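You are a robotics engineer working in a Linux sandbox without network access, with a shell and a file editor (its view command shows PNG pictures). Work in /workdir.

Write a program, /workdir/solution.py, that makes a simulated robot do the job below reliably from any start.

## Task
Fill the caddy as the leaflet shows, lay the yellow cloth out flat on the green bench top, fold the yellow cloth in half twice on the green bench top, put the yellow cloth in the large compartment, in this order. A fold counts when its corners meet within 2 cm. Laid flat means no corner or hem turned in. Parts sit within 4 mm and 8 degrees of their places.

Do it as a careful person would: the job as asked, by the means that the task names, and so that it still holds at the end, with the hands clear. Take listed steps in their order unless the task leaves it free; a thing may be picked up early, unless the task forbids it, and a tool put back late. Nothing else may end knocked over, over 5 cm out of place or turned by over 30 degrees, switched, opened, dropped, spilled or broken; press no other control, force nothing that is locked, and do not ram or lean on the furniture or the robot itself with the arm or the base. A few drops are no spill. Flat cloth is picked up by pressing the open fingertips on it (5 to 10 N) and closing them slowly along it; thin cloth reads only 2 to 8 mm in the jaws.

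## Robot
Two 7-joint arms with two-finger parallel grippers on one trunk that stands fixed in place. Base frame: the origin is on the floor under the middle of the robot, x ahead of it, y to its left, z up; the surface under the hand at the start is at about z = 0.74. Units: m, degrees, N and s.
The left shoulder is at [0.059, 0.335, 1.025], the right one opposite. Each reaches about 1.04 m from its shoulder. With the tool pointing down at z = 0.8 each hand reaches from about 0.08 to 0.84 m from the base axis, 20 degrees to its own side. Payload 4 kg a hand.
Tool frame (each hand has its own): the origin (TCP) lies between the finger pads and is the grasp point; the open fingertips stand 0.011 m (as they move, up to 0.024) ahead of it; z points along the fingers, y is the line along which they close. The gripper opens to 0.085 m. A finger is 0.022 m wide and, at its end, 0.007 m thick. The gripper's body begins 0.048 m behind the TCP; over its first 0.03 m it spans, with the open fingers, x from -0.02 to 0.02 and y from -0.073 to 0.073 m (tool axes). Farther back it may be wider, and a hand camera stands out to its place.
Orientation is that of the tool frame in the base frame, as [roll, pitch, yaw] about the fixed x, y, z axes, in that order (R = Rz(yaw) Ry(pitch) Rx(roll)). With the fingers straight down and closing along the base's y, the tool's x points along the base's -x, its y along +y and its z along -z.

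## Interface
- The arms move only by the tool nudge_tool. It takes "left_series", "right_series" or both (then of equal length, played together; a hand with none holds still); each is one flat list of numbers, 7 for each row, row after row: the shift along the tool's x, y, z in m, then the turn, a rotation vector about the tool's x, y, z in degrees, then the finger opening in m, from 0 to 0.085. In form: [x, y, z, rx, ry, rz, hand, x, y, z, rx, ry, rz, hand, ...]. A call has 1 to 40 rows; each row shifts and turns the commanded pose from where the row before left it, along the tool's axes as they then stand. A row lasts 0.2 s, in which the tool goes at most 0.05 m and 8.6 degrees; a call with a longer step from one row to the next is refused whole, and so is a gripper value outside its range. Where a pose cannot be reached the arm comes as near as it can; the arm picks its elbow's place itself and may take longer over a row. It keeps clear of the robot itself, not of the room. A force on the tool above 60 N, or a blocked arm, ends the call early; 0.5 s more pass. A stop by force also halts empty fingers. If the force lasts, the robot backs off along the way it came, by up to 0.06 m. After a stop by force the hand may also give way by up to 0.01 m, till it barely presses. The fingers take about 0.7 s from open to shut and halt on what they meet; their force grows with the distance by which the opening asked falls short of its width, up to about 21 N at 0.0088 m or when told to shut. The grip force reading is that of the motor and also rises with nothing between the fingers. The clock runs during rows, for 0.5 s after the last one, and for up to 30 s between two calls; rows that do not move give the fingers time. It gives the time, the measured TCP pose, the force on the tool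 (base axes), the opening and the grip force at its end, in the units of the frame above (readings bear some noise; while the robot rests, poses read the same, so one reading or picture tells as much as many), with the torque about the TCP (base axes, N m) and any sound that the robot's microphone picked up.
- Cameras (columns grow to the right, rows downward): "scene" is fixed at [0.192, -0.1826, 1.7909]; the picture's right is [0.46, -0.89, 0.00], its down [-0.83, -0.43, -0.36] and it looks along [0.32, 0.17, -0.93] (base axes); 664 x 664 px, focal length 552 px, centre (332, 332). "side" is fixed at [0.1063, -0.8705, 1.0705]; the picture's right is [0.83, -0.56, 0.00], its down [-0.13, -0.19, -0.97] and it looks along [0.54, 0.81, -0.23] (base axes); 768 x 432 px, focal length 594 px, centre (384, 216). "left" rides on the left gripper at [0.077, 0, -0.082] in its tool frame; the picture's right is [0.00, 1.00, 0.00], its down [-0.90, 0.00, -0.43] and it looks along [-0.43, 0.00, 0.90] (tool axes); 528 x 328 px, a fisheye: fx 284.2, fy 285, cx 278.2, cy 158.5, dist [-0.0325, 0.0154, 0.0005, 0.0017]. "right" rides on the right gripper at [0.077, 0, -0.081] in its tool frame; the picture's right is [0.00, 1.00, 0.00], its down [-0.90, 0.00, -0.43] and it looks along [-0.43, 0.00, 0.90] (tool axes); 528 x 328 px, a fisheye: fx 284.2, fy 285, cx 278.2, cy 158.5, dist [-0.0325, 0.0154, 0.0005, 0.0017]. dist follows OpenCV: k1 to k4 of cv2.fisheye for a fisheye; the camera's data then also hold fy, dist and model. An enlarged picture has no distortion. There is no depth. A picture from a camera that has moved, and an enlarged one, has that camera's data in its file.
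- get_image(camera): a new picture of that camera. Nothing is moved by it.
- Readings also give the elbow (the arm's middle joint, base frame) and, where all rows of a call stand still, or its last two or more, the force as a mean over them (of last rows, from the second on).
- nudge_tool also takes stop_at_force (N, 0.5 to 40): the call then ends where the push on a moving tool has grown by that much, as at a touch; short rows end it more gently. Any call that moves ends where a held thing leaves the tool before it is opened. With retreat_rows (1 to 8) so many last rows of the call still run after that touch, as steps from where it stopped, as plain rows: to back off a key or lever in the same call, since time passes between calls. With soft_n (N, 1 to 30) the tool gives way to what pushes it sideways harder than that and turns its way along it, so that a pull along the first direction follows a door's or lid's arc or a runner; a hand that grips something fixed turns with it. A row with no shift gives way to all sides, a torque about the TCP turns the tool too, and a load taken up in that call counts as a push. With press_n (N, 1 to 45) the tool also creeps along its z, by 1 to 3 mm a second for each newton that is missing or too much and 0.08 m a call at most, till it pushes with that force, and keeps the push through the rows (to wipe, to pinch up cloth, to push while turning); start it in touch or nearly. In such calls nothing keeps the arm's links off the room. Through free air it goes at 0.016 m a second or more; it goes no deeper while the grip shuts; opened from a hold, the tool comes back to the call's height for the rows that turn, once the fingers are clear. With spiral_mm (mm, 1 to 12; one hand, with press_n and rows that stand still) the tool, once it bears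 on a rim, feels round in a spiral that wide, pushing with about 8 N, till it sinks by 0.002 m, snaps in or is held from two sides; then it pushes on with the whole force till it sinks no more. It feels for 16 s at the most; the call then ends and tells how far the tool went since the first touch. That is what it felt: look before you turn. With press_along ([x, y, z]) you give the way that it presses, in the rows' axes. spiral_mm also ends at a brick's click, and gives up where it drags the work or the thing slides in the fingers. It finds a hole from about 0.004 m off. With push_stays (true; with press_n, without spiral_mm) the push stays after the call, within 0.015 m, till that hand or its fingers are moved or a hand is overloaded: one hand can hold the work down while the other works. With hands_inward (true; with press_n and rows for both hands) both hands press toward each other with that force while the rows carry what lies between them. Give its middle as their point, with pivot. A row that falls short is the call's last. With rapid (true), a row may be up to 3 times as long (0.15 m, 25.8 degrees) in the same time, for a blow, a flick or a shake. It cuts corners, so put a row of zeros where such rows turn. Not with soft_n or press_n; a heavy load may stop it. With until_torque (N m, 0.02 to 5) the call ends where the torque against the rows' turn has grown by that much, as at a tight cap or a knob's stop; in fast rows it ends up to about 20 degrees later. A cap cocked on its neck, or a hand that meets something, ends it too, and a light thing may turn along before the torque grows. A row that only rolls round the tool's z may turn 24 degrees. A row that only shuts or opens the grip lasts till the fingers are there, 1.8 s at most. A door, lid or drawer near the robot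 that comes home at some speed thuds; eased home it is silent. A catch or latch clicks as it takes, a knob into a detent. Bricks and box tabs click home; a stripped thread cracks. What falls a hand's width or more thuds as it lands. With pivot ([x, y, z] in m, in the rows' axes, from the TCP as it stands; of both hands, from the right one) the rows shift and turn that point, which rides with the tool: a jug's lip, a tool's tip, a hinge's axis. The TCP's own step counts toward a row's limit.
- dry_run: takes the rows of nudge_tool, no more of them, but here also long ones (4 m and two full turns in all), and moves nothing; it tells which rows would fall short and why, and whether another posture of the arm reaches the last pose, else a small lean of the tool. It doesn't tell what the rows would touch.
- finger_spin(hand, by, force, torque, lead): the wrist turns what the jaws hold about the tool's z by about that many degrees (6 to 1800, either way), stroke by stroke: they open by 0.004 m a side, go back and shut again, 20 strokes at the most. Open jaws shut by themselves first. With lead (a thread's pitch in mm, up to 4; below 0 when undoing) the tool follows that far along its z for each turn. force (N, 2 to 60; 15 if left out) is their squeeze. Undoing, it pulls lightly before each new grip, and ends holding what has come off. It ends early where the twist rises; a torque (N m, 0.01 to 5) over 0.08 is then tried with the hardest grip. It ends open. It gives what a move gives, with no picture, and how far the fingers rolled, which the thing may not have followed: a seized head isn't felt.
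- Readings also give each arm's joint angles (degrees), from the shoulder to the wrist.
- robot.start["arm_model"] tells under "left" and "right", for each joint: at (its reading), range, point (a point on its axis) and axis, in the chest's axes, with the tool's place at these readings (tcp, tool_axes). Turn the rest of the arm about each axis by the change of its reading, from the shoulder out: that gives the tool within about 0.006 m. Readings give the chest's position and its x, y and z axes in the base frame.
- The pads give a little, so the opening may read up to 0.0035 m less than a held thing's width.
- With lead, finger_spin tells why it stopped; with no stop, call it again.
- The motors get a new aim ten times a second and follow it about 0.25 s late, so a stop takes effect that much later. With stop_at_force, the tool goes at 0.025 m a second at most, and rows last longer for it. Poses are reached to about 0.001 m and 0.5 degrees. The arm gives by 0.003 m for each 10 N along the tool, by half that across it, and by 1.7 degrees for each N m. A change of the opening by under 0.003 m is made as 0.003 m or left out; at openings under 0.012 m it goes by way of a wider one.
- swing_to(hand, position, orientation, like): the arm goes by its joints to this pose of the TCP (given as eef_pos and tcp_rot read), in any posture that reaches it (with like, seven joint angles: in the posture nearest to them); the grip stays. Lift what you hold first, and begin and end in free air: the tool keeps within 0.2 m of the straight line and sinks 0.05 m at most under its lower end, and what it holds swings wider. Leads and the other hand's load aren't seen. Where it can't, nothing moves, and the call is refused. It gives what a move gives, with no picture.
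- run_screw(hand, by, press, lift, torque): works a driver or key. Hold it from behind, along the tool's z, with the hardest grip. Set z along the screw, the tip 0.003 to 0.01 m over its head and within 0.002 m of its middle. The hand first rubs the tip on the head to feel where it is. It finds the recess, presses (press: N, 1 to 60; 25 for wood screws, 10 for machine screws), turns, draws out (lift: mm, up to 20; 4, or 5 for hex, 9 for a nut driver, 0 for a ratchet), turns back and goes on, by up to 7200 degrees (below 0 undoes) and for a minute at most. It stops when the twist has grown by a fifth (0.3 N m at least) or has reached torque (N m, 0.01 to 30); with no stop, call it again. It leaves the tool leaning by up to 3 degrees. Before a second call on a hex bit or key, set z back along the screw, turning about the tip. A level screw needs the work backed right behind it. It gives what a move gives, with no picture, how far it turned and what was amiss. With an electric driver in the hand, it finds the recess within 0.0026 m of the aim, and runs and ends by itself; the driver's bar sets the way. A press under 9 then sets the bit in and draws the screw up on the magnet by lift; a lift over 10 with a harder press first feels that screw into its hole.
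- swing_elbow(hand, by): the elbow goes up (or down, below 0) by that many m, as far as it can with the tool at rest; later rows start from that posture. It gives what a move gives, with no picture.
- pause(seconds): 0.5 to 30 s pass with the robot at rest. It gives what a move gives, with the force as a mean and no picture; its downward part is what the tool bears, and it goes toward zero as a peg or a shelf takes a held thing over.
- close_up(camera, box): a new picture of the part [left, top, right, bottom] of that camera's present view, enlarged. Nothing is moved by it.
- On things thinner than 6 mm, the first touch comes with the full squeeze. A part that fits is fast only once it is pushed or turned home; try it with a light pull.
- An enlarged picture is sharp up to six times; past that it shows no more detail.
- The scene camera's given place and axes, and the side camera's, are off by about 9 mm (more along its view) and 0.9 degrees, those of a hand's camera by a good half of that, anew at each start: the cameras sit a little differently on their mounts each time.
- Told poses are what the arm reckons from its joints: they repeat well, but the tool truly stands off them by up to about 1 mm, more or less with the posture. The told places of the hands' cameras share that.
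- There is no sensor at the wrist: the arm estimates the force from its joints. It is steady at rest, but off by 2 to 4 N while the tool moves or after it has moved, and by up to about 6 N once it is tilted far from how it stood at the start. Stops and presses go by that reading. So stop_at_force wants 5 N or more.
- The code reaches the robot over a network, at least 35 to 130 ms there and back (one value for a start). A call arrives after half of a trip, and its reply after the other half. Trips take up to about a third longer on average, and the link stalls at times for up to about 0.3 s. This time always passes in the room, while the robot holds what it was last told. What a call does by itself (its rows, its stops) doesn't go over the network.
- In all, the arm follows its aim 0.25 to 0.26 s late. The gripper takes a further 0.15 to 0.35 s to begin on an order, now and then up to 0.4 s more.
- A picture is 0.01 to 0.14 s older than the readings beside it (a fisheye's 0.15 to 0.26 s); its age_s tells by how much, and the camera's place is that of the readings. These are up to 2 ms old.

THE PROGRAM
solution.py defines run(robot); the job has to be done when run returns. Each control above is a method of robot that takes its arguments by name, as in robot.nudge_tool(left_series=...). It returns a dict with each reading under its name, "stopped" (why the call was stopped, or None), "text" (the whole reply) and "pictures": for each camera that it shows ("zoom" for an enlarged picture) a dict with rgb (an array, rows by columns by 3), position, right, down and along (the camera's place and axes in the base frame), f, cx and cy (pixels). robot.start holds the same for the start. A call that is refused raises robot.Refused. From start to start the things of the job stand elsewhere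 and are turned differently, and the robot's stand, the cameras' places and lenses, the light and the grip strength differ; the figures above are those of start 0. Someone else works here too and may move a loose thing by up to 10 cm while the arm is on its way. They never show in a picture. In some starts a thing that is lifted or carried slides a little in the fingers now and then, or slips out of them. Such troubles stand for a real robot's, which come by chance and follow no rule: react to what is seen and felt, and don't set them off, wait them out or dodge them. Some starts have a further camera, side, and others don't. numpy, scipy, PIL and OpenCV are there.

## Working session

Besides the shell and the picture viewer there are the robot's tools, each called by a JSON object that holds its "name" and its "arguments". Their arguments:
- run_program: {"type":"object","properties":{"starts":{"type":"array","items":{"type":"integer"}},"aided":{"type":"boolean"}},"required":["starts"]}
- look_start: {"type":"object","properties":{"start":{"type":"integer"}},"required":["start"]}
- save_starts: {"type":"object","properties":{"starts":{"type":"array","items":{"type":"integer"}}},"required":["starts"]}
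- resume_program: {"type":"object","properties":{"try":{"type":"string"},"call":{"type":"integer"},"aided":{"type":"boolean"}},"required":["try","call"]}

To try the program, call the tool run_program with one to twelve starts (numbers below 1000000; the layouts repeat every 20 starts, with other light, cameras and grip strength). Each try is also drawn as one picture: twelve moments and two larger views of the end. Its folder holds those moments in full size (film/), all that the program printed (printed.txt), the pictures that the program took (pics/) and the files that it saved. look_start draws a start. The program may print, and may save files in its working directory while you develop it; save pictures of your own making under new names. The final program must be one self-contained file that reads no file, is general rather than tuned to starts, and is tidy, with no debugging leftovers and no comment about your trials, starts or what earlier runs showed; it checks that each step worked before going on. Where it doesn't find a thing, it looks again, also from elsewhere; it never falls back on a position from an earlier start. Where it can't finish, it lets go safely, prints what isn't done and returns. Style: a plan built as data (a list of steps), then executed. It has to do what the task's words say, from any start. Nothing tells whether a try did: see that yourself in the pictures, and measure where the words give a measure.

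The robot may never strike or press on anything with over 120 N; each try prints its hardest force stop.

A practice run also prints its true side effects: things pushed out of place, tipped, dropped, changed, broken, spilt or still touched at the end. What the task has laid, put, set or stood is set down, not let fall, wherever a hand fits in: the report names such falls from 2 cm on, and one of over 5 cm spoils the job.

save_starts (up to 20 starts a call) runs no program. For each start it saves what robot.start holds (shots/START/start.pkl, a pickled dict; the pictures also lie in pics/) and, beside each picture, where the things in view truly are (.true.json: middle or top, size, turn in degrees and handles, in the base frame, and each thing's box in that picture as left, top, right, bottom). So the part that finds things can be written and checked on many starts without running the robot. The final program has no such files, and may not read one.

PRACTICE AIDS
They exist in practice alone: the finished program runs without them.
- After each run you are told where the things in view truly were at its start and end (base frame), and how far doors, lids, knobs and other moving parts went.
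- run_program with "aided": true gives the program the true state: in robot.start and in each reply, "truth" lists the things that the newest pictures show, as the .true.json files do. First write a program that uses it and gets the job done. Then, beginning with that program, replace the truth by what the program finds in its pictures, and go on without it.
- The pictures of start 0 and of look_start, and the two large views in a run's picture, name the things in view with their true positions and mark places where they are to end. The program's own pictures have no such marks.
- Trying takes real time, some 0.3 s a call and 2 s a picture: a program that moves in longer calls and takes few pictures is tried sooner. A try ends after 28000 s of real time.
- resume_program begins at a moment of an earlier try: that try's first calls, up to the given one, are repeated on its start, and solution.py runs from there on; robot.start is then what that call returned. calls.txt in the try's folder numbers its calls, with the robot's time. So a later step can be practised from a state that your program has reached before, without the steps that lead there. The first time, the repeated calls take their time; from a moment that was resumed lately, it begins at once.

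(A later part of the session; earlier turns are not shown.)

View /workdir/my/a.png

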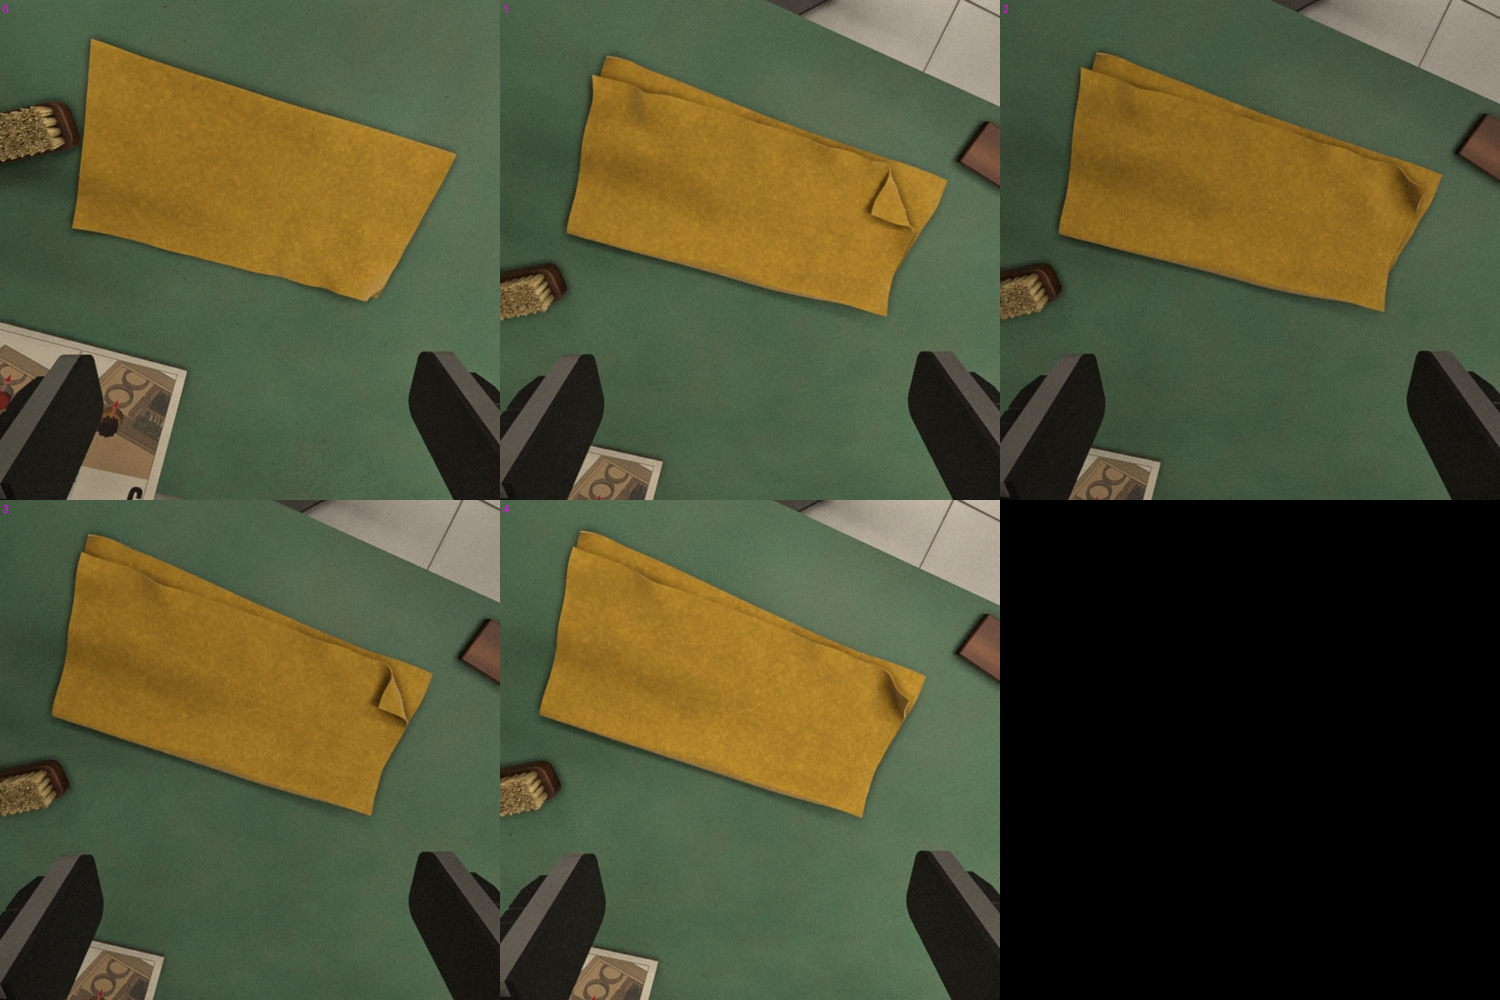

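```bash
cd /workdir; wc -l dev/src/*.py dev/*.py; cat dev/build.sh
```

```text
   414 dev/src/10_motion.py
    81 dev/src/20_camera.py
   201 dev/src/30_sight.py
   244 dev/src/40_things.py
    80 dev/src/50_workplace.py
   310 dev/src/60_filling.py
    31 dev/cam.py
   107 dev/common.py
    49 dev/common2.py
    64 dev/dbg.py
    23 dev/e1.py
    12 dev/e10.py
    37 dev/e11.py
    35 dev/e2.py
    56 dev/e3.py
    29 dev/e4.py
    49 dev/e5.py
   122 dev/e6.py
    13 dev/e7.py
     9 dev/e8.py
    42 dev/e9.py
    40 dev/fb.py
    40 dev/fc.py
    23 dev/kin.py
  1340 dev/lib.py
    13 dev/mont.py
    10 dev/t2.py
    20 dev/t3.py
    24 dev/t4.py
    14 dev/t5.py
    10 dev/t6.py
    10 dev/t7.py
    11 dev/t8.py
    19 dev/t_survey.py
    17 dev/util.py
    35 dev/x0.py
  3634 total
#!/bin/bash
# usage: build.sh [experiment.py]  -> /workdir/solution.py
cd /workdir/dev
first=1; : > lib.py
for f in src/*.py; do [ $first = 1 ] || printf '\n\n' >> lib.py; first=0; cat $f >> lib.py; done
if [ -n "$1" ]; then cat lib.py dbg.py $@ > ../solution.py; else cp lib.py ../solution.py; fi
python3 -c "import ast;ast.parse(open('/workdir/solution.py').read())"
```

```bash
cd /workdir; cat dev/src/10_motion.py
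```

```text
"""Fill a shoe care caddy, then spread, fold and stow its cloth, with two arms."""
import itertools
from dataclasses import dataclass, field, replace

import cv2
import numpy as np
from scipy import ndimage
from scipy.optimize import least_squares, minimize
from scipy.spatial import cKDTree
from scipy.spatial.transform import Rotation

SIDES = ("left", "right")
UP = np.array([0.0, 0.0, 1.0])
BENCH = 0.74
WIDE_OPEN = 0.085


class Trouble(Exception):
    """A step cannot go on as planned."""


# ---------------------------------------------------------------- geometry

def unit(vector):
    vector = np.asarray(vector, float)
    return vector / (np.linalg.norm(vector, axis=-1, keepdims=True) + 1e-12)


def length(vector):
    return np.linalg.norm(vector, axis=-1)


def wrap(angle, period=360.0):
    return (angle + period / 2) % period - period / 2


def bearing(vector):
    return float(np.degrees(np.arctan2(vector[1], vector[0])))


def toward(angle):
    return np.array([np.cos(np.radians(angle)), np.sin(np.radians(angle))])


def across(vector):
    """The vector turned a quarter turn to the left."""
    vector = np.asarray(vector)
    return np.stack([-vector[..., 1], vector[..., 0]], -1)


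def cross2(a, b):
    return a[..., 0] * b[..., 1] - a[..., 1] * b[..., 0]


def at_height(points, z):
    points = np.asarray(points, float)[..., :2]
    return np.concatenate([points, np.broadcast_to(z, points.shape[:-1])[..., None]], -1)


def spin(angle):
    c, s = toward(angle)
    return np.array([[c, -s, 0.0], [s, c, 0.0], [0.0, 0.0, 1.0]])


def turn_matrix(rotvec):
    return cv2.Rodrigues(np.asarray(rotvec, float))[0]


def turn_vector(matrix):
    return Rotation.from_matrix(matrix).as_rotvec()


def block(xs, ys, zs):
    """The corners of a box."""
    return np.array(list(itertools.product(xs, ys, zs)))


@dataclass(frozen=True)
class Spot:
    """A place and a turn on the level."""
    xy: np.ndarray
    yaw: float = 0.0

    def place(self, points):
        points = np.asarray(points, float)
        size = points.shape[-1]
        return points @ spin(self.yaw)[:size, :size].T + at_height(self.xy, 0.0)[:size]

    def local(self, points):
        return (np.asarray(points)[..., :2] - self.xy) @ spin(self.yaw)[:2, :2]

    def gap(self, points, size):
        """How far points lie outside a rectangle of this size that stands here."""
        over = np.abs(self.local(points)) - np.asarray(size[:2]) / 2
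        return length(np.maximum(over, 0.0)) + np.minimum(over.max(-1), 0.0)


FINGERS_DOWN = np.diag([-1.0, 1.0, -1.0])


@dataclass(frozen=True)
class Pose:
    """A tool pose: the hand's camera looks along `heading`; `lean` tips the tool about the base's x and y."""
    pos: np.ndarray
    heading: float = 0.0
    lean: np.ndarray = field(default_factory=lambda: np.zeros(2))

    @property
    def axes(self):
        return turn_matrix(np.radians([*self.lean, 0.0])) @ spin(self.heading) @ FINGERS_DOWN

    @staticmethod
    def from_axes(pos, axes):
        pivot = np.cross(-UP, axes[:, 2])
        lean = unit(pivot) * np.arctan2(length(pivot), -axes[2, 2])
        upright = turn_matrix(-lean) @ axes
        return Pose(np.array(pos, float), bearing(-upright[:, 0]), np.degrees(lean[:2]))

    def shifted(self, shift):
        return replace(self, pos=self.pos + shift)

    def at(self, z):
        return replace(self, pos=at_height(self.pos, z))

    def blend(self, other, share):
        return Pose(self.pos + share * (other.pos - self.pos),
                    self.heading + share * (other.heading - self.heading),
                    self.lean + share * (other.lean - self.lean))


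def lean_toward(direction, angle):
    """The lean that swings the fingertips toward a level direction."""
    return -across(unit(np.asarray(direction)[:2])) * angle


def fingertip(opening):
    """How far the fingertips stand ahead of the TCP."""
    return np.sqrt(0.0605 ** 2 - (opening / 2 - 0.0052) ** 2) - 0.0367


# Balls (x, y, z, radius in the tool frame) that stand for the fingers, the gripper, its camera and the wrist.
HAND_BALLS = np.array([(0, 0.025, 0, 0.025), (0, -0.025, 0, 0.025), (0, 0.04, -0.05, 0.035), (0, -0.04, -0.05, 0.035),
                       (0, 0, -0.11, 0.05), (0.077, 0, -0.095, 0.035), (0, 0, -0.22, 0.09)])


def with_tips_at(point, heading, lean=np.zeros(2), opening=0.0):
    """The pose that has the point midway between the fingertips."""
    pose = Pose(np.asarray(point, float), heading, lean)
    return pose.shifted(-fingertip(opening) * pose.axes[:, 2])


# ---------------------------------------------------------------- arms

class Arm:
    """One arm's kinematics, its commanded pose and its latest readings."""

    ELBOW_CHOICES = (-30, -10, -50, 10, -70, 30)

    def __init__(self, side, start):
        self.side = side
        self.sign = 1.0 if side == "left" else -1.0
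        model = start["arm_model"][side]
        chest, origin = np.array(start["chest axes"]).T, np.array(start["chest position"])
        self.reference = np.radians(model["at"])
        self.limits = np.radians(model["range"])
        self.points = np.array(model["point"]) @ chest.T + origin
        self.pivots = unit(np.array(model["axis"]) @ chest.T)
        self.tcp = chest @ model["tcp"] + origin
        self.tool = Rotation.from_matrix(chest @ np.array(model["tool_axes"]).T).as_matrix()
        tip, self.straight_axes, joints, _ = self.forward(np.zeros(7))
        self.shoulder = at_height(joints[0], joints[1][2])
        self.links = np.diff([joints[1][2], joints[3][2], joints[5][2], tip[2]])
        self.room = lambda pose: 1.0
        self.take_readings(start)
        self.aim = self.pose
        self.opening = min(self.width, WIDE_OPEN)

    def take_readings(self, reply):
        axes = Rotation.from_euler("xyz", reply[f"{self.side}_tcp_rot"], degrees=True).as_matrix()
        self.pose = Pose.from_axes(reply[f"{self.side}_eef_pos"], axes)
        self.joints = np.radians(reply[f"{self.side}_joint angles"])
        self.width = reply[f"{self.side}_grip_width"]
        self.force = np.array(reply.get(f"{self.side}_mean force", reply[f"{self.side}_contact_force"]))

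    def forward(self, joints):
        turn, shift, points, pivots = np.eye(3), np.zeros(3), [], []
        for angle, point, pivot in zip(joints - self.reference, self.points, self.pivots):
            points.append(turn @ point + shift)
            pivots.append(turn @ pivot)
            step = turn_matrix(pivot * angle)
            shift = shift + turn @ (point - step @ point)
            turn = turn @ step
        return turn @ self.tcp + shift, turn @ self.tool, np.array(points), np.array(pivots)

    def settle(self, joints, pose):
        """The nearest joint angles that give the pose, or None."""
        goal = pose.axes
        for _ in range(12):
            tip, axes, points, pivots = self.forward(joints)
            error = np.concatenate([pose.pos - tip, 0.3 * cv2.Rodrigues(goal @ axes.T)[0].ravel()])
            if length(error) < 3e-4:
                return joints
            jacobian = np.vstack([np.cross(pivots, tip - points).T, 0.3 * pivots.T])
            step = jacobian.T @ np.linalg.solve(jacobian @ jacobian.T + 1e-5 * np.eye(6), error)
            joints = joints + step * min(1.0, 0.4 / np.abs(step).max())
        return None

    def margin(self, joints):
        """Degrees left to the nearest joint limit."""
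        return float(np.degrees(np.minimum(joints - self.limits[:, 0], self.limits[:, 1] - joints).min()))

    def posture_with(self, pose, elbow):
        """Joint angles for a pose with the third joint at about `elbow` degrees, or None."""
        upper, fore, hand = self.links
        reach = pose.pos - hand * pose.axes[:, 2] - self.shoulder
        bend = (reach @ reach - upper ** 2 - fore ** 2) / (2 * upper * fore)
        if abs(bend) > 0.995:
            return None
        q3, q4 = np.radians(elbow), np.arccos(bend)
        out, aside, along = fore * np.sin(q4) * np.cos(q3), fore * np.sin(q4) * np.sin(q3), upper + fore * bend
        if abs(reach[2]) > np.hypot(out, along):
            return None
        q2 = np.arccos(reach[2] / np.hypot(out, along)) - np.arctan2(out, along)
        ahead = out * np.cos(q2) + along * np.sin(q2)
        q1 = np.arctan2(aside, ahead) - self.sign * np.arctan2(reach[1], reach[0])
        joints = np.array([q1, q2, q3, q4, 0.0, 0.0, 0.0])
        wrist = self.straight_axes @ self.forward(joints)[1].T @ pose.axes @ self.straight_axes.T
        joints[4:] = (self.sign * np.arctan2(wrist[1, 2], wrist[0, 2]), np.arccos(np.clip(wrist[2, 2], -1, 1)),
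                      self.sign * np.arctan2(wrist[2, 1], -wrist[2, 0]))
        return self.settle(joints, pose)

    def posture(self, pose, margin=8.0):
        """Comfortable joint angles for a pose that is clear of the room, or None."""
        if self.room(pose) < 0.004:
            return None
        for elbow in self.ELBOW_CHOICES:
            joints = self.posture_with(pose, elbow)
            if joints is not None and self.margin(joints) >= margin:
                return joints
        return None

    def follow(self, joints, poses, margin=3.0):
        """The joint angles after running through the poses, or None where a joint runs out."""
        for pose in poses:
            joints = self.settle(joints, pose)
            if joints is None or self.margin(joints) < margin:
                return None
        return joints

    def wind(self, joints, start, goal):
        """The goal with its heading unwrapped for a straight move from start, and the joints there."""
        short = wrap(goal.heading - start.heading)
        for change in (short, short - np.copysign(360.0, short)):
            end = replace(goal, heading=start.heading + change)
            count = 1 + int(max(length(end.pos - start.pos) / 0.08, abs(change) / 30,
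                                length(end.lean - start.lean) / 20))
            poses = [start.blend(end, (k + 1) / count) for k in range(count)]
            reached = self.follow(joints, poses, min(3.0, self.margin(joints)))
            if reached is not None and min(map(self.room, poses)) > min(0.0, self.room(start) - 0.002):
                return end, reached
        return None, None

    def can_run(self, route):
        """Whether the arm can go along these straight legs from where it is."""
        pose, joints = self.aim, self.joints
        for goal in route:
            pose, joints = self.wind(joints, pose, goal)
            if pose is None:
                return False
        return True

    def around(self, azimuth, radius, z):
        return at_height(self.shoulder[:2] + radius * toward(azimuth), z)

    def raised(self, pose, height):
        """The pose at this height or more, drawn toward the middle of the arm's range as far as its reach needs."""
        pose = pose.at(max(pose.pos[2], height))
        middle = Pose(self.around(bearing(pose.pos - self.shoulder), 0.5, pose.pos[2]), pose.heading)
        options = (pose.blend(middle, share) for share in (0.0, 0.1, 0.2, 0.4, 0.7))
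        return next((option for option in options if self.posture(option) is not None), middle)

    def routes(self, goal, height):
        """Ways to a goal that cross over at this height or more, the plainest first."""
        start = self.aim
        up, over = self.raised(start, height), self.raised(goal, height)
        yield [up, over, goal]
        azimuth = np.mean([bearing(pose.pos - self.shoulder) for pose in (start, goal)])
        middle = self.around(azimuth, 0.5, max(height, min(up.pos[2], over.pos[2])))
        for heading in (start.heading, goal.heading, self.sign * 140):
            yield [up, Pose(middle, heading), over, goal]
        for share in (0.5, 0.0):
            yield [replace(up, lean=up.lean * share), Pose(middle, self.sign * 140), over, goal]


def eased(count):
    """Shares of a move after each of its rows, starting and ending gently."""
    ramp = np.arange(1, count + 1)
    speed = np.minimum(np.minimum(ramp, ramp[::-1]) / 2.5, 1.0)
    return np.cumsum(speed) / speed.sum()


def rows_needed(start, goal, speed):
    steps = max(length(goal.pos - start.pos) / (0.2 * speed),
                (abs(goal.heading - start.heading) + length(goal.lean - start.lean)) / 8.0)
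    return next(n for n in itertools.count(max(1, int(steps))) if np.diff(eased(n), prepend=0).max() * steps <= 1)


class Rig:
    """The robot's controls, in base-frame poses."""

    def __init__(self, robot):
        self.robot = robot
        self.arms = {side: Arm(side, robot.start) for side in SIDES}
        self.left, self.right = self.arms["left"], self.arms["right"]

    def other(self, arm):
        return self.right if arm is self.left else self.left

    def call(self, control, **arguments):
        reply = getattr(self.robot, control)(**arguments)
        for arm in self.arms.values():
            arm.take_readings(reply)
        return reply

    def rest(self, seconds=0.5):
        self.call("pause", seconds=seconds)

    def play(self, tracks, **options):
        """Runs {arm: [(pose, opening), ...]} row by row; returns why it stopped, or None."""
        total = len(next(iter(tracks.values())))
        size = int(np.ceil(total / np.ceil(total / 40)))
        for first in range(0, total, size):
            series = {}
            for arm, track in tracks.items():
                rows = []
                for pose, opening in track[first:first + size]:
                    axes = arm.aim.axes
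                    rows += [*(axes.T @ (pose.pos - arm.aim.pos)), *np.degrees(turn_vector(axes.T @ pose.axes)),
                             min(max(opening, 0.0), WIDE_OPEN)]
                    arm.aim, arm.opening = pose, opening
                series[f"{arm.side}_series"] = [round(float(value), 6) for value in rows]
            stopped = self.call("nudge_tool", **series, **options)["stopped"]
            for arm in tracks:
                off = np.degrees(length(turn_vector(arm.aim.axes.T @ arm.pose.axes)))
                if stopped or "press_n" in options or length(arm.aim.pos - arm.pose.pos) > 0.008 or off > 3:
                    arm.aim = arm.pose
            if stopped:
                return stopped
        return None

    def move(self, routes, speed=0.2, openings=None, still=0, **options):
        """Moves {arm: [poses]} along straight legs, the arms in step; returns why it stopped, or None."""
        openings = {arm: (openings or {}).get(arm, arm.opening) for arm in routes}
        tracks = {arm: [] for arm in routes}
        last = {arm: (arm.aim, arm.joints) for arm in routes}
        for goals in zip(*routes.values()):
            legs = {}
            for arm, goal in zip(routes, goals):
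                start, joints = last[arm]
                last[arm] = arm.wind(joints, start, goal)
                if last[arm][0] is None:
                    raise Trouble(f"the {arm.side} arm cannot reach {np.round(goal.pos, 3)}")
                legs[arm] = (start, last[arm][0])
            count = max(rows_needed(start, goal, speed) for start, goal in legs.values())
            for arm, (start, goal) in legs.items():
                tracks[arm] += [(start.blend(goal, share), openings[arm]) for share in eased(count)]
        for track in tracks.values():
            track += track[-1:] * still
        return self.play(tracks, **options)

    def go(self, arm, *poses, opening=None, **options):
        return self.move({arm: poses}, openings=None if opening is None else {arm: opening}, **options)

    def grip(self, openings, rows=1):
        """Changes the openings {arm: opening} in so many rows, with the tools at rest."""
        self.play({arm: [(arm.aim, value) for value in np.linspace(arm.opening, opening, rows + 1)[1:]]
                   for arm, opening in openings.items()})

    def feel(self, arm, goal, expected):
        """Moves toward a goal till the tool touches; a touch above the height expected is felt for once more."""
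        for _ in range(2):
            touched = self.go(arm, goal, speed=0.03, stop_at_force=7)
            if not touched or arm.pose.pos[2] < expected + 0.002:
                break
        return bool(touched)

    def bear_down(self, arm, poses, newtons):
        """Runs through poses, one a row, while pressing straight down."""
        down = [float(value) for value in -arm.aim.axes[2]]
        self.play({arm: [(pose, arm.opening) for pose in poses]}, press_n=newtons, press_along=down)

    def swing(self, arm, pose, joints):
        """Goes by the joints to a pose, in the posture given."""
        angles = Rotation.from_matrix(pose.axes).as_euler("xyz", degrees=True)
        reply = self.call("swing_to", hand=arm.side, position=[float(v) for v in pose.pos],
                          orientation=[float(v) for v in angles], like=[float(v) for v in np.degrees(joints)])
        arm.aim = arm.pose if reply["stopped"] or length(arm.pose.pos - pose.pos) > 0.008 else pose
        return reply["stopped"]

    def travel(self, arm, goal, height, **options):
        """Rises to a height, crosses over and comes down to the goal."""
        route = next(filter(arm.can_run, arm.routes(goal, height)), None)
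        if route is None:
            raise Trouble(f"the {arm.side} arm finds no way to {np.round(goal.pos, 3)}")
        return self.go(arm, *route, **options)

    def trim(self, arm, goal):
        """Takes out what the measured pose is off from the goal."""
        for _ in range(3):
            shift, turn = goal.pos - arm.pose.pos, goal.axes @ arm.pose.axes.T
            if length(shift) < 4e-4 and length(turn_vector(turn)) < np.radians(0.15):
                break
            aim = Pose.from_axes(arm.aim.pos + 0.8 * shift, turn_matrix(0.8 * turn_vector(turn)) @ arm.aim.axes)
            self.play({arm: [(aim, arm.opening)] * 2})
```

```bash
cd /workdir; cat dev/src/20_camera.py dev/src/30_sight.py
```

```text
# ---------------------------------------------------------------- cameras

class View:
    """A picture with its camera; `mount` corrects the told pose (shift and turn, in the camera's axes)."""

    def __init__(self, picture, mount=np.zeros(6)):
        self.picture = picture
        self.rgb = picture["rgb"]
        told = np.array([picture["right"], picture["down"], picture["along"]]).T
        left, _, right = np.linalg.svd(told)
        self.told_axes, self.told_origin = left @ right, np.array(picture["position"], float)
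        self.focal = np.array([picture["f"], picture.get("fy", picture["f"])])
        self.centre = np.array([picture["cx"], picture["cy"]]) - 0.5
        self.fisheye = picture.get("dist") if picture.get("model") == "fisheye" else None
        self.remount(mount)

    def remount(self, mount):
        self.origin = self.told_origin + self.told_axes @ mount[:3]
        self.axes = self.told_axes @ turn_matrix(mount[3:])
        return self

    def _stretch(self, angle):
        return 1 + sum(k * angle ** (2 * n + 2) for n, k in enumerate(self.fisheye))

    def project(self, points):
        local = (np.asarray(points) - self.origin) @ self.axes
        flat = local[..., :2] / np.maximum(local[..., 2:], 1e-3)
        if self.fisheye is not None:
            radius = length(flat)[..., None] + 1e-9
            angle = np.arctan(radius)
            flat = flat * angle * self._stretch(angle) / radius
        return flat * self.focal + self.centre

    def rays(self, pixels):
        flat = (np.asarray(pixels, float) - self.centre) / self.focal
        if self.fisheye is not None:
            radius = length(flat)[..., None] + 1e-9
            angle = radius
            for _ in range(5):
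                angle = radius / self._stretch(angle)
            flat = flat * np.tan(angle) / radius
        return at_height(flat, 1.0) @ self.axes.T

    def on_level(self, pixels, z):
        rays = self.rays(pixels)
        return self.origin + rays * (z - self.origin[2]) / np.minimum(rays[..., 2:], -1e-3)

    def contains(self, pixels, border=3):
        size = np.array(self.rgb.shape[1::-1])
        return np.all((pixels >= border) & (pixels <= size - 1 - border), axis=-1)


def sample(image, pixels):
    """Bilinear samples of an image at (column, row) positions."""
    flat = np.asarray(pixels, np.float32).reshape(-1, 2)
    padded = np.resize(flat, (-(-len(flat) // 512), 512, 2))
    values = cv2.remap(image, padded, None, cv2.INTER_LINEAR, borderMode=cv2.BORDER_CONSTANT)
    return values.reshape(-1, *image.shape[2:])[:len(flat)].reshape(*np.shape(pixels)[:-1], *image.shape[2:])


def snap_to_edges(view, image, points, tangents, inward, reach):
    """Finds, near each model point, the step up of `image` toward `inward`.

    Returns the pixels found, the picture's normals there and the steepness of each step.
    """
    pixels = view.project(points)
    along = unit(view.project(points + 1e-3 * tangents) - pixels)
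    normals = across(along)
    normals *= np.sign(np.sum(normals * (view.project(points + 1e-3 * inward) - pixels), -1))[:, None]
    offsets = np.arange(-np.ceil(reach) - 2, np.ceil(reach) + 2.1, 0.5)
    grid = pixels[:, None] + offsets[:, None] * normals[:, None]
    profiles = np.mean([sample(image, grid + slide * along[:, None]) for slide in (-2, -1, 0, 1, 2)], axis=0)
    slope = ndimage.gaussian_filter1d(profiles, 1.3, axis=1, order=1, mode="nearest")
    peaks = (slope >= np.roll(slope, 1, 1)) & (slope >= np.roll(slope, -1, 1)) & (np.abs(offsets) <= reach)
    best = np.argmax(np.where(peaks, slope, 0) * np.exp(-0.5 * (offsets / reach) ** 2), axis=1)
    best = np.clip(best, 1, len(offsets) - 2)
    rows = np.arange(len(points))
    before, top, after = (slope[rows, best + k] for k in (-1, 0, 1))
    fine = np.clip(0.25 * (before - after) / np.minimum(before - 2 * top + after, -1e-9), -0.5, 0.5)
    seen = peaks[rows, best] & view.contains(grid[:, 0]) & view.contains(grid[:, -1])
    return pixels + (offsets[best] + fine)[:, None] * normals, normals, np.where(seen, 2 * top, 0.0)
def align(pairings, guess, moved, reach, stiffness=0.0):
    """Refines parameters so that model edges fall on the edges found.

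    `pairings` holds (view, model points, pixels, normals, weights); `moved(x, view, points)` projects the model.
    Returns the parameters and how far each edge point is still off.
    """
    def misses(x):
        return np.concatenate([np.sum((moved(x, view, points) - pixels) * normals, -1) * weights
                               for view, points, pixels, normals, weights in pairings])

    result = least_squares(lambda x: np.concatenate([misses(x), (x - guess) * np.maximum(stiffness, 1e-3)]), guess,
                           loss="cauchy", f_scale=max(0.4, reach / 6), x_scale=0.01, max_nfev=15)
    return result.x, np.abs(misses(result.x))


CAMERA_PLACE = np.array([0.077, 0.0, -0.081])
CAMERA_AXES = {"right": [0.0, 1.0, 0.0], "down": [-0.9028, 0.0, -0.4301], "along": [-0.4301, 0.0, 0.9028]}
MIDDLE_BOX = (130, 0, 426, 296)
FINGER_BOXES = {-1: (70, 180, 218, 328), 1: (338, 180, 486, 328)}
# Edges of the wide open finger pad on the tool's +y side: two ends in mm, the brighter side, samples.
PAD_EDGES = (
    ((10.89, 44.40, -24.32), (11.07, 44.31, 5.68), (0, 1, 0), 16),
    ((10.89, 49.54, -24.32), (11.01, 49.44, -4.32), (0, -1, 0), 10),
    ((10.88, 45.20, -25.88), (10.88, 48.20, -25.88), (0, 0, 1), 6),
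    ((-11.11, 42.80, -24.18), (-10.94, 42.79, 4.82), (0, -1, 0), 16),
    ((-5.90, 42.50, 10.79), (6.10, 42.49, 10.71), (0, -1, 0), 8),
)


def edge_model(edges):
    """Points, tangents and brighter sides along straight edges that are given in mm."""
    rows = [(point / 1000, unit(np.subtract(end, start)), bright)
            for start, end, bright, count in edges for point in np.linspace(start, end, count)]
    return np.array(rows).transpose(1, 0, 2)


def find_mount(pictures):
    """How a hand camera sits on its mount, from pictures [(side of the finger, picture)] of its own pads."""
    shots = []
    for side, picture in pictures:
        view = View({**picture, **CAMERA_AXES, "position": CAMERA_PLACE})
        shots.append((view, 16 * np.sqrt(view.rgb.astype(np.float32).mean(-1)), edge_model(PAD_EDGES) * [1, side, 1]))
    shifts = block(*(np.arange(-span, span, step) for span, step in ((0.012, 8e-4), (0.012, 8e-4), (0.022, 0.002))))
    scores = 0.0
    for view, image, (points, tangents, bright) in shots:
        soft, pixels = cv2.GaussianBlur(image, (0, 0), 2.5), view.project(points)
        normals = across(unit(view.project(points + 1e-3 * tangents) - pixels))
        normals *= 4 * np.sign(np.sum(normals * (view.project(points + 1e-3 * bright) - pixels), -1))[:, None]
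        moved = view.project(points - (shifts @ view.axes.T)[:, None])
        scores = scores + np.clip(sample(soft, moved + normals) - sample(soft, moved - normals), -25, 25).sum(1)
    mount = np.concatenate([shifts[np.argmax(scores)], np.zeros(3)])
    for reach in (10, 6, 3, 2):
        pairings = []
        for view, image, model in shots:
            pixels, normals, steps = snap_to_edges(view.remount(mount), image, *model, reach)
            pairings.append((view, model[0], pixels, normals, steps > 2))
        mount, _ = align(pairings, mount, lambda x, view, points: view.remount(x).project(points), reach, 20.0)
    return mount


def hand_blocks(opening):
    """Convex lumps, in the tool frame, that cover the fingers and the gripper's body."""
    half, tip = opening / 2, fingertip(opening)
    yield block((-0.032, 0.032), (-0.04, 0.04), (-0.075, -0.067))
    for mirror in ([1, 1, 1], [1, -1, 1]):
        pad = block((-0.012, 0.012), (half - 0.001, half + 0.008), (tip - 0.04, tip + 0.001))
        back = block((-0.012, 0.012), (half, half + 0.016), (tip - 0.045, tip - 0.009))
        knuckle = block((-0.015, 0.015), (half - 0.002, half + 0.034), (tip - 0.06, tip - 0.038))
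        root = block((-0.02, 0.02), (0.002, 0.05), (-0.07,))
        yield from (np.vstack([pad, back]) * mirror, np.vstack([knuckle, root]) * mirror)


class HandView(View):
    """A hand camera's view: `tint` has its colours as shares of the bench's green, `clear` is 0 on the hand."""

    def __init__(self, picture, mount, green, pose, lumps):
        super().__init__({**picture, "position": pose.pos + pose.axes @ CAMERA_PLACE}, mount)
        self.tint = (self.rgb + np.float32(4)) / green
        self.clear = np.ones(self.rgb.shape[:2], np.float32)
        for lump in lumps:
            outline = cv2.convexHull(np.int32(np.round(self.project(pose.pos + lump @ pose.axes.T))))
            cv2.fillConvexPoly(self.clear, outline, 0.0)

    def sees(self, points):
        pixels, ahead = self.project(points), unit(points - self.origin) @ self.axes[:, 2]
        return self.contains(pixels) & (sample(self.clear, pixels) > 0.99) & (ahead > 0.3)

    def redness(self, green_weight):
        return self.tint[..., 0] - green_weight * self.tint[..., 1]

    def green_at(self, points):
        tint = sample(self.tint, self.project(points))
        return tint[..., 0] < 1.16 * tint[..., 1]


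class Eye:
    """A hand's camera."""

    def __init__(self, rig, arm):
        self.robot, self.arm = rig.robot, arm
        self.mount, self.green = np.zeros(6), None

    def picture(self, box=None):
        if box is None:
            return self.robot.get_image(camera=self.arm.side)["pictures"][self.arm.side]
        return self.robot.close_up(camera=self.arm.side, box=[float(v) for v in box])["pictures"]["zoom"]

    def finger_pictures(self):
        return [(side, self.picture(box)) for side, box in FINGER_BOXES.items()]

    def calibrate(self, finger_pictures, bench_pictures):
        self.mount = find_mount(finger_pictures)
        colours = np.concatenate([cv2.blur(picture["rgb"], (3, 3)).reshape(-1, 3) for picture in bench_pictures])
        green = (colours[:, 1] > 1.1 * colours[:, 0]) & (colours[:, 1] > 1.05 * colours[:, 2]) & (colours[:, 1] > 40)
        if green.mean() < 0.03:
            raise Trouble("the green bench top is not in sight")
        self.green = np.median(colours[green], axis=0).astype(np.float32) + 4

    def view(self, picture, pose, opening, held=()):
        return HandView(picture, self.mount, self.green, pose, [*hand_blocks(opening), *held])

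    def look(self, box=MIDDLE_BOX, held=()):
        return self.view(self.picture(box), self.arm.pose, self.arm.width, held)


def viewing_pose(target, distance, heading, pitch=0.0):
    """The pose in which the hand's camera has the target in the middle of the free part of its picture."""
    pose = Pose(np.zeros(3), heading, lean_toward(toward(heading), pitch))
    return pose.shifted(target - pose.axes @ (distance * unit([-0.3, 0.0, 0.95]) + CAMERA_PLACE))


class Chart:
    """Views laid onto a level plane, each cell from the view that sees it most steeply; columns run along x.

    `red` and `blue` are log ratios to green and `light` is the log brightness; all are zero on the bare bench.
    """

    def __init__(self, views, z, centre, reach, cell):
        self.cell, self.corner = cell, np.asarray(centre)[:2] - reach
        columns, rows = np.int32(np.broadcast_to(reach, 2) * 2 / cell) + 1
        self.points = self.corner + cell * np.dstack(np.meshgrid(np.arange(columns), np.arange(rows)))
        self.tint = np.ones((rows, columns, 3), np.float32)
        steepest, points = np.zeros((rows, columns)), at_height(self.points, z)
        for view in views:
            pixels, steep = view.project(points), unit(view.origin - points)[..., 2] * view.sees(points)
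            blur = max(0.5, 0.4 * cell * view.focal[0] / (view.origin[2] - z))
            self.tint[steep > steepest] = sample(cv2.GaussianBlur(view.tint, (0, 0), blur), pixels)[steep > steepest]
            steepest = np.maximum(steepest, steep)
        self.seen = steepest > 0
        self.red, self.blue, self.light = self.tones(0.7)

    def tones(self, blur):
        red, green, blue = np.log(cv2.GaussianBlur(self.tint, (0, 0), blur) + 1e-3).transpose(2, 0, 1)
        return red - green, blue - green, green

    def cells(self, points):
        return (np.asarray(points)[..., :2] - self.corner) / self.cell

    def read(self, layer, points):
        return sample(np.float32(layer), self.cells(points))

    def outlines(self, mask):
        """The outlines of a mask's patches in base coordinates, the largest first."""
        found, _ = cv2.findContours(np.uint8(mask), cv2.RETR_EXTERNAL, cv2.CHAIN_APPROX_NONE)
        return [self.corner + self.cell * line[:, 0] for line in sorted(found, key=cv2.contourArea, reverse=True)]

    def filled(self, outline):
        return cv2.fillPoly(np.zeros(self.seen.shape, np.uint8), [np.int32(np.round(self.cells(outline)))], 1) > 0

    def gaps(self, mask):
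        """The distance from each cell to the mask, below zero inside it."""
        outside, inside = (cv2.distanceTransform(np.uint8(part), cv2.DIST_L2, 5) for part in (~mask, mask))
        return np.clip(outside - inside, -2000, 2000) * self.cell

    def opened(self, mask, width):
        size = int(width / self.cell) | 1
        disc = cv2.getStructuringElement(cv2.MORPH_ELLIPSE, (size, size))
        return cv2.morphologyEx(np.uint8(mask), cv2.MORPH_OPEN, disc) > 0

    def best_fit(self, inside, around, size, margin, step):
        """The score and Spot of the rectangle with the most `inside` evidence in it and `around` evidence about it."""
        half = int((np.hypot(*size[:2]) / 2 + margin[1]) / self.cell) + 1
        offsets = self.cell * np.dstack(np.meshgrid(*[np.arange(-half, half + 1)] * 2))
        best = (-np.inf, None)
        for yaw in np.arange(0, 180, step):
            gap = Spot(np.zeros(2), yaw).gap(offsets, size)
            zones = ((inside, gap < 0), (around, (gap > margin[0]) & (gap < margin[1])))
            score = sum(cv2.filter2D(np.float32(evidence), -1, np.float32(zone / zone.sum()),
                                     borderType=cv2.BORDER_CONSTANT) for evidence, zone in zones)
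            peak = np.unravel_index(np.argmax(score), score.shape)
            if score[peak] > best[0]:
                best = (float(score[peak]), Spot(self.points[peak], float(yaw)))
        return best


def hull(points):
    return cv2.convexHull(np.float32(points))[:, 0].astype(float)


def area(outline):
    return cv2.contourArea(np.float32(outline))
```

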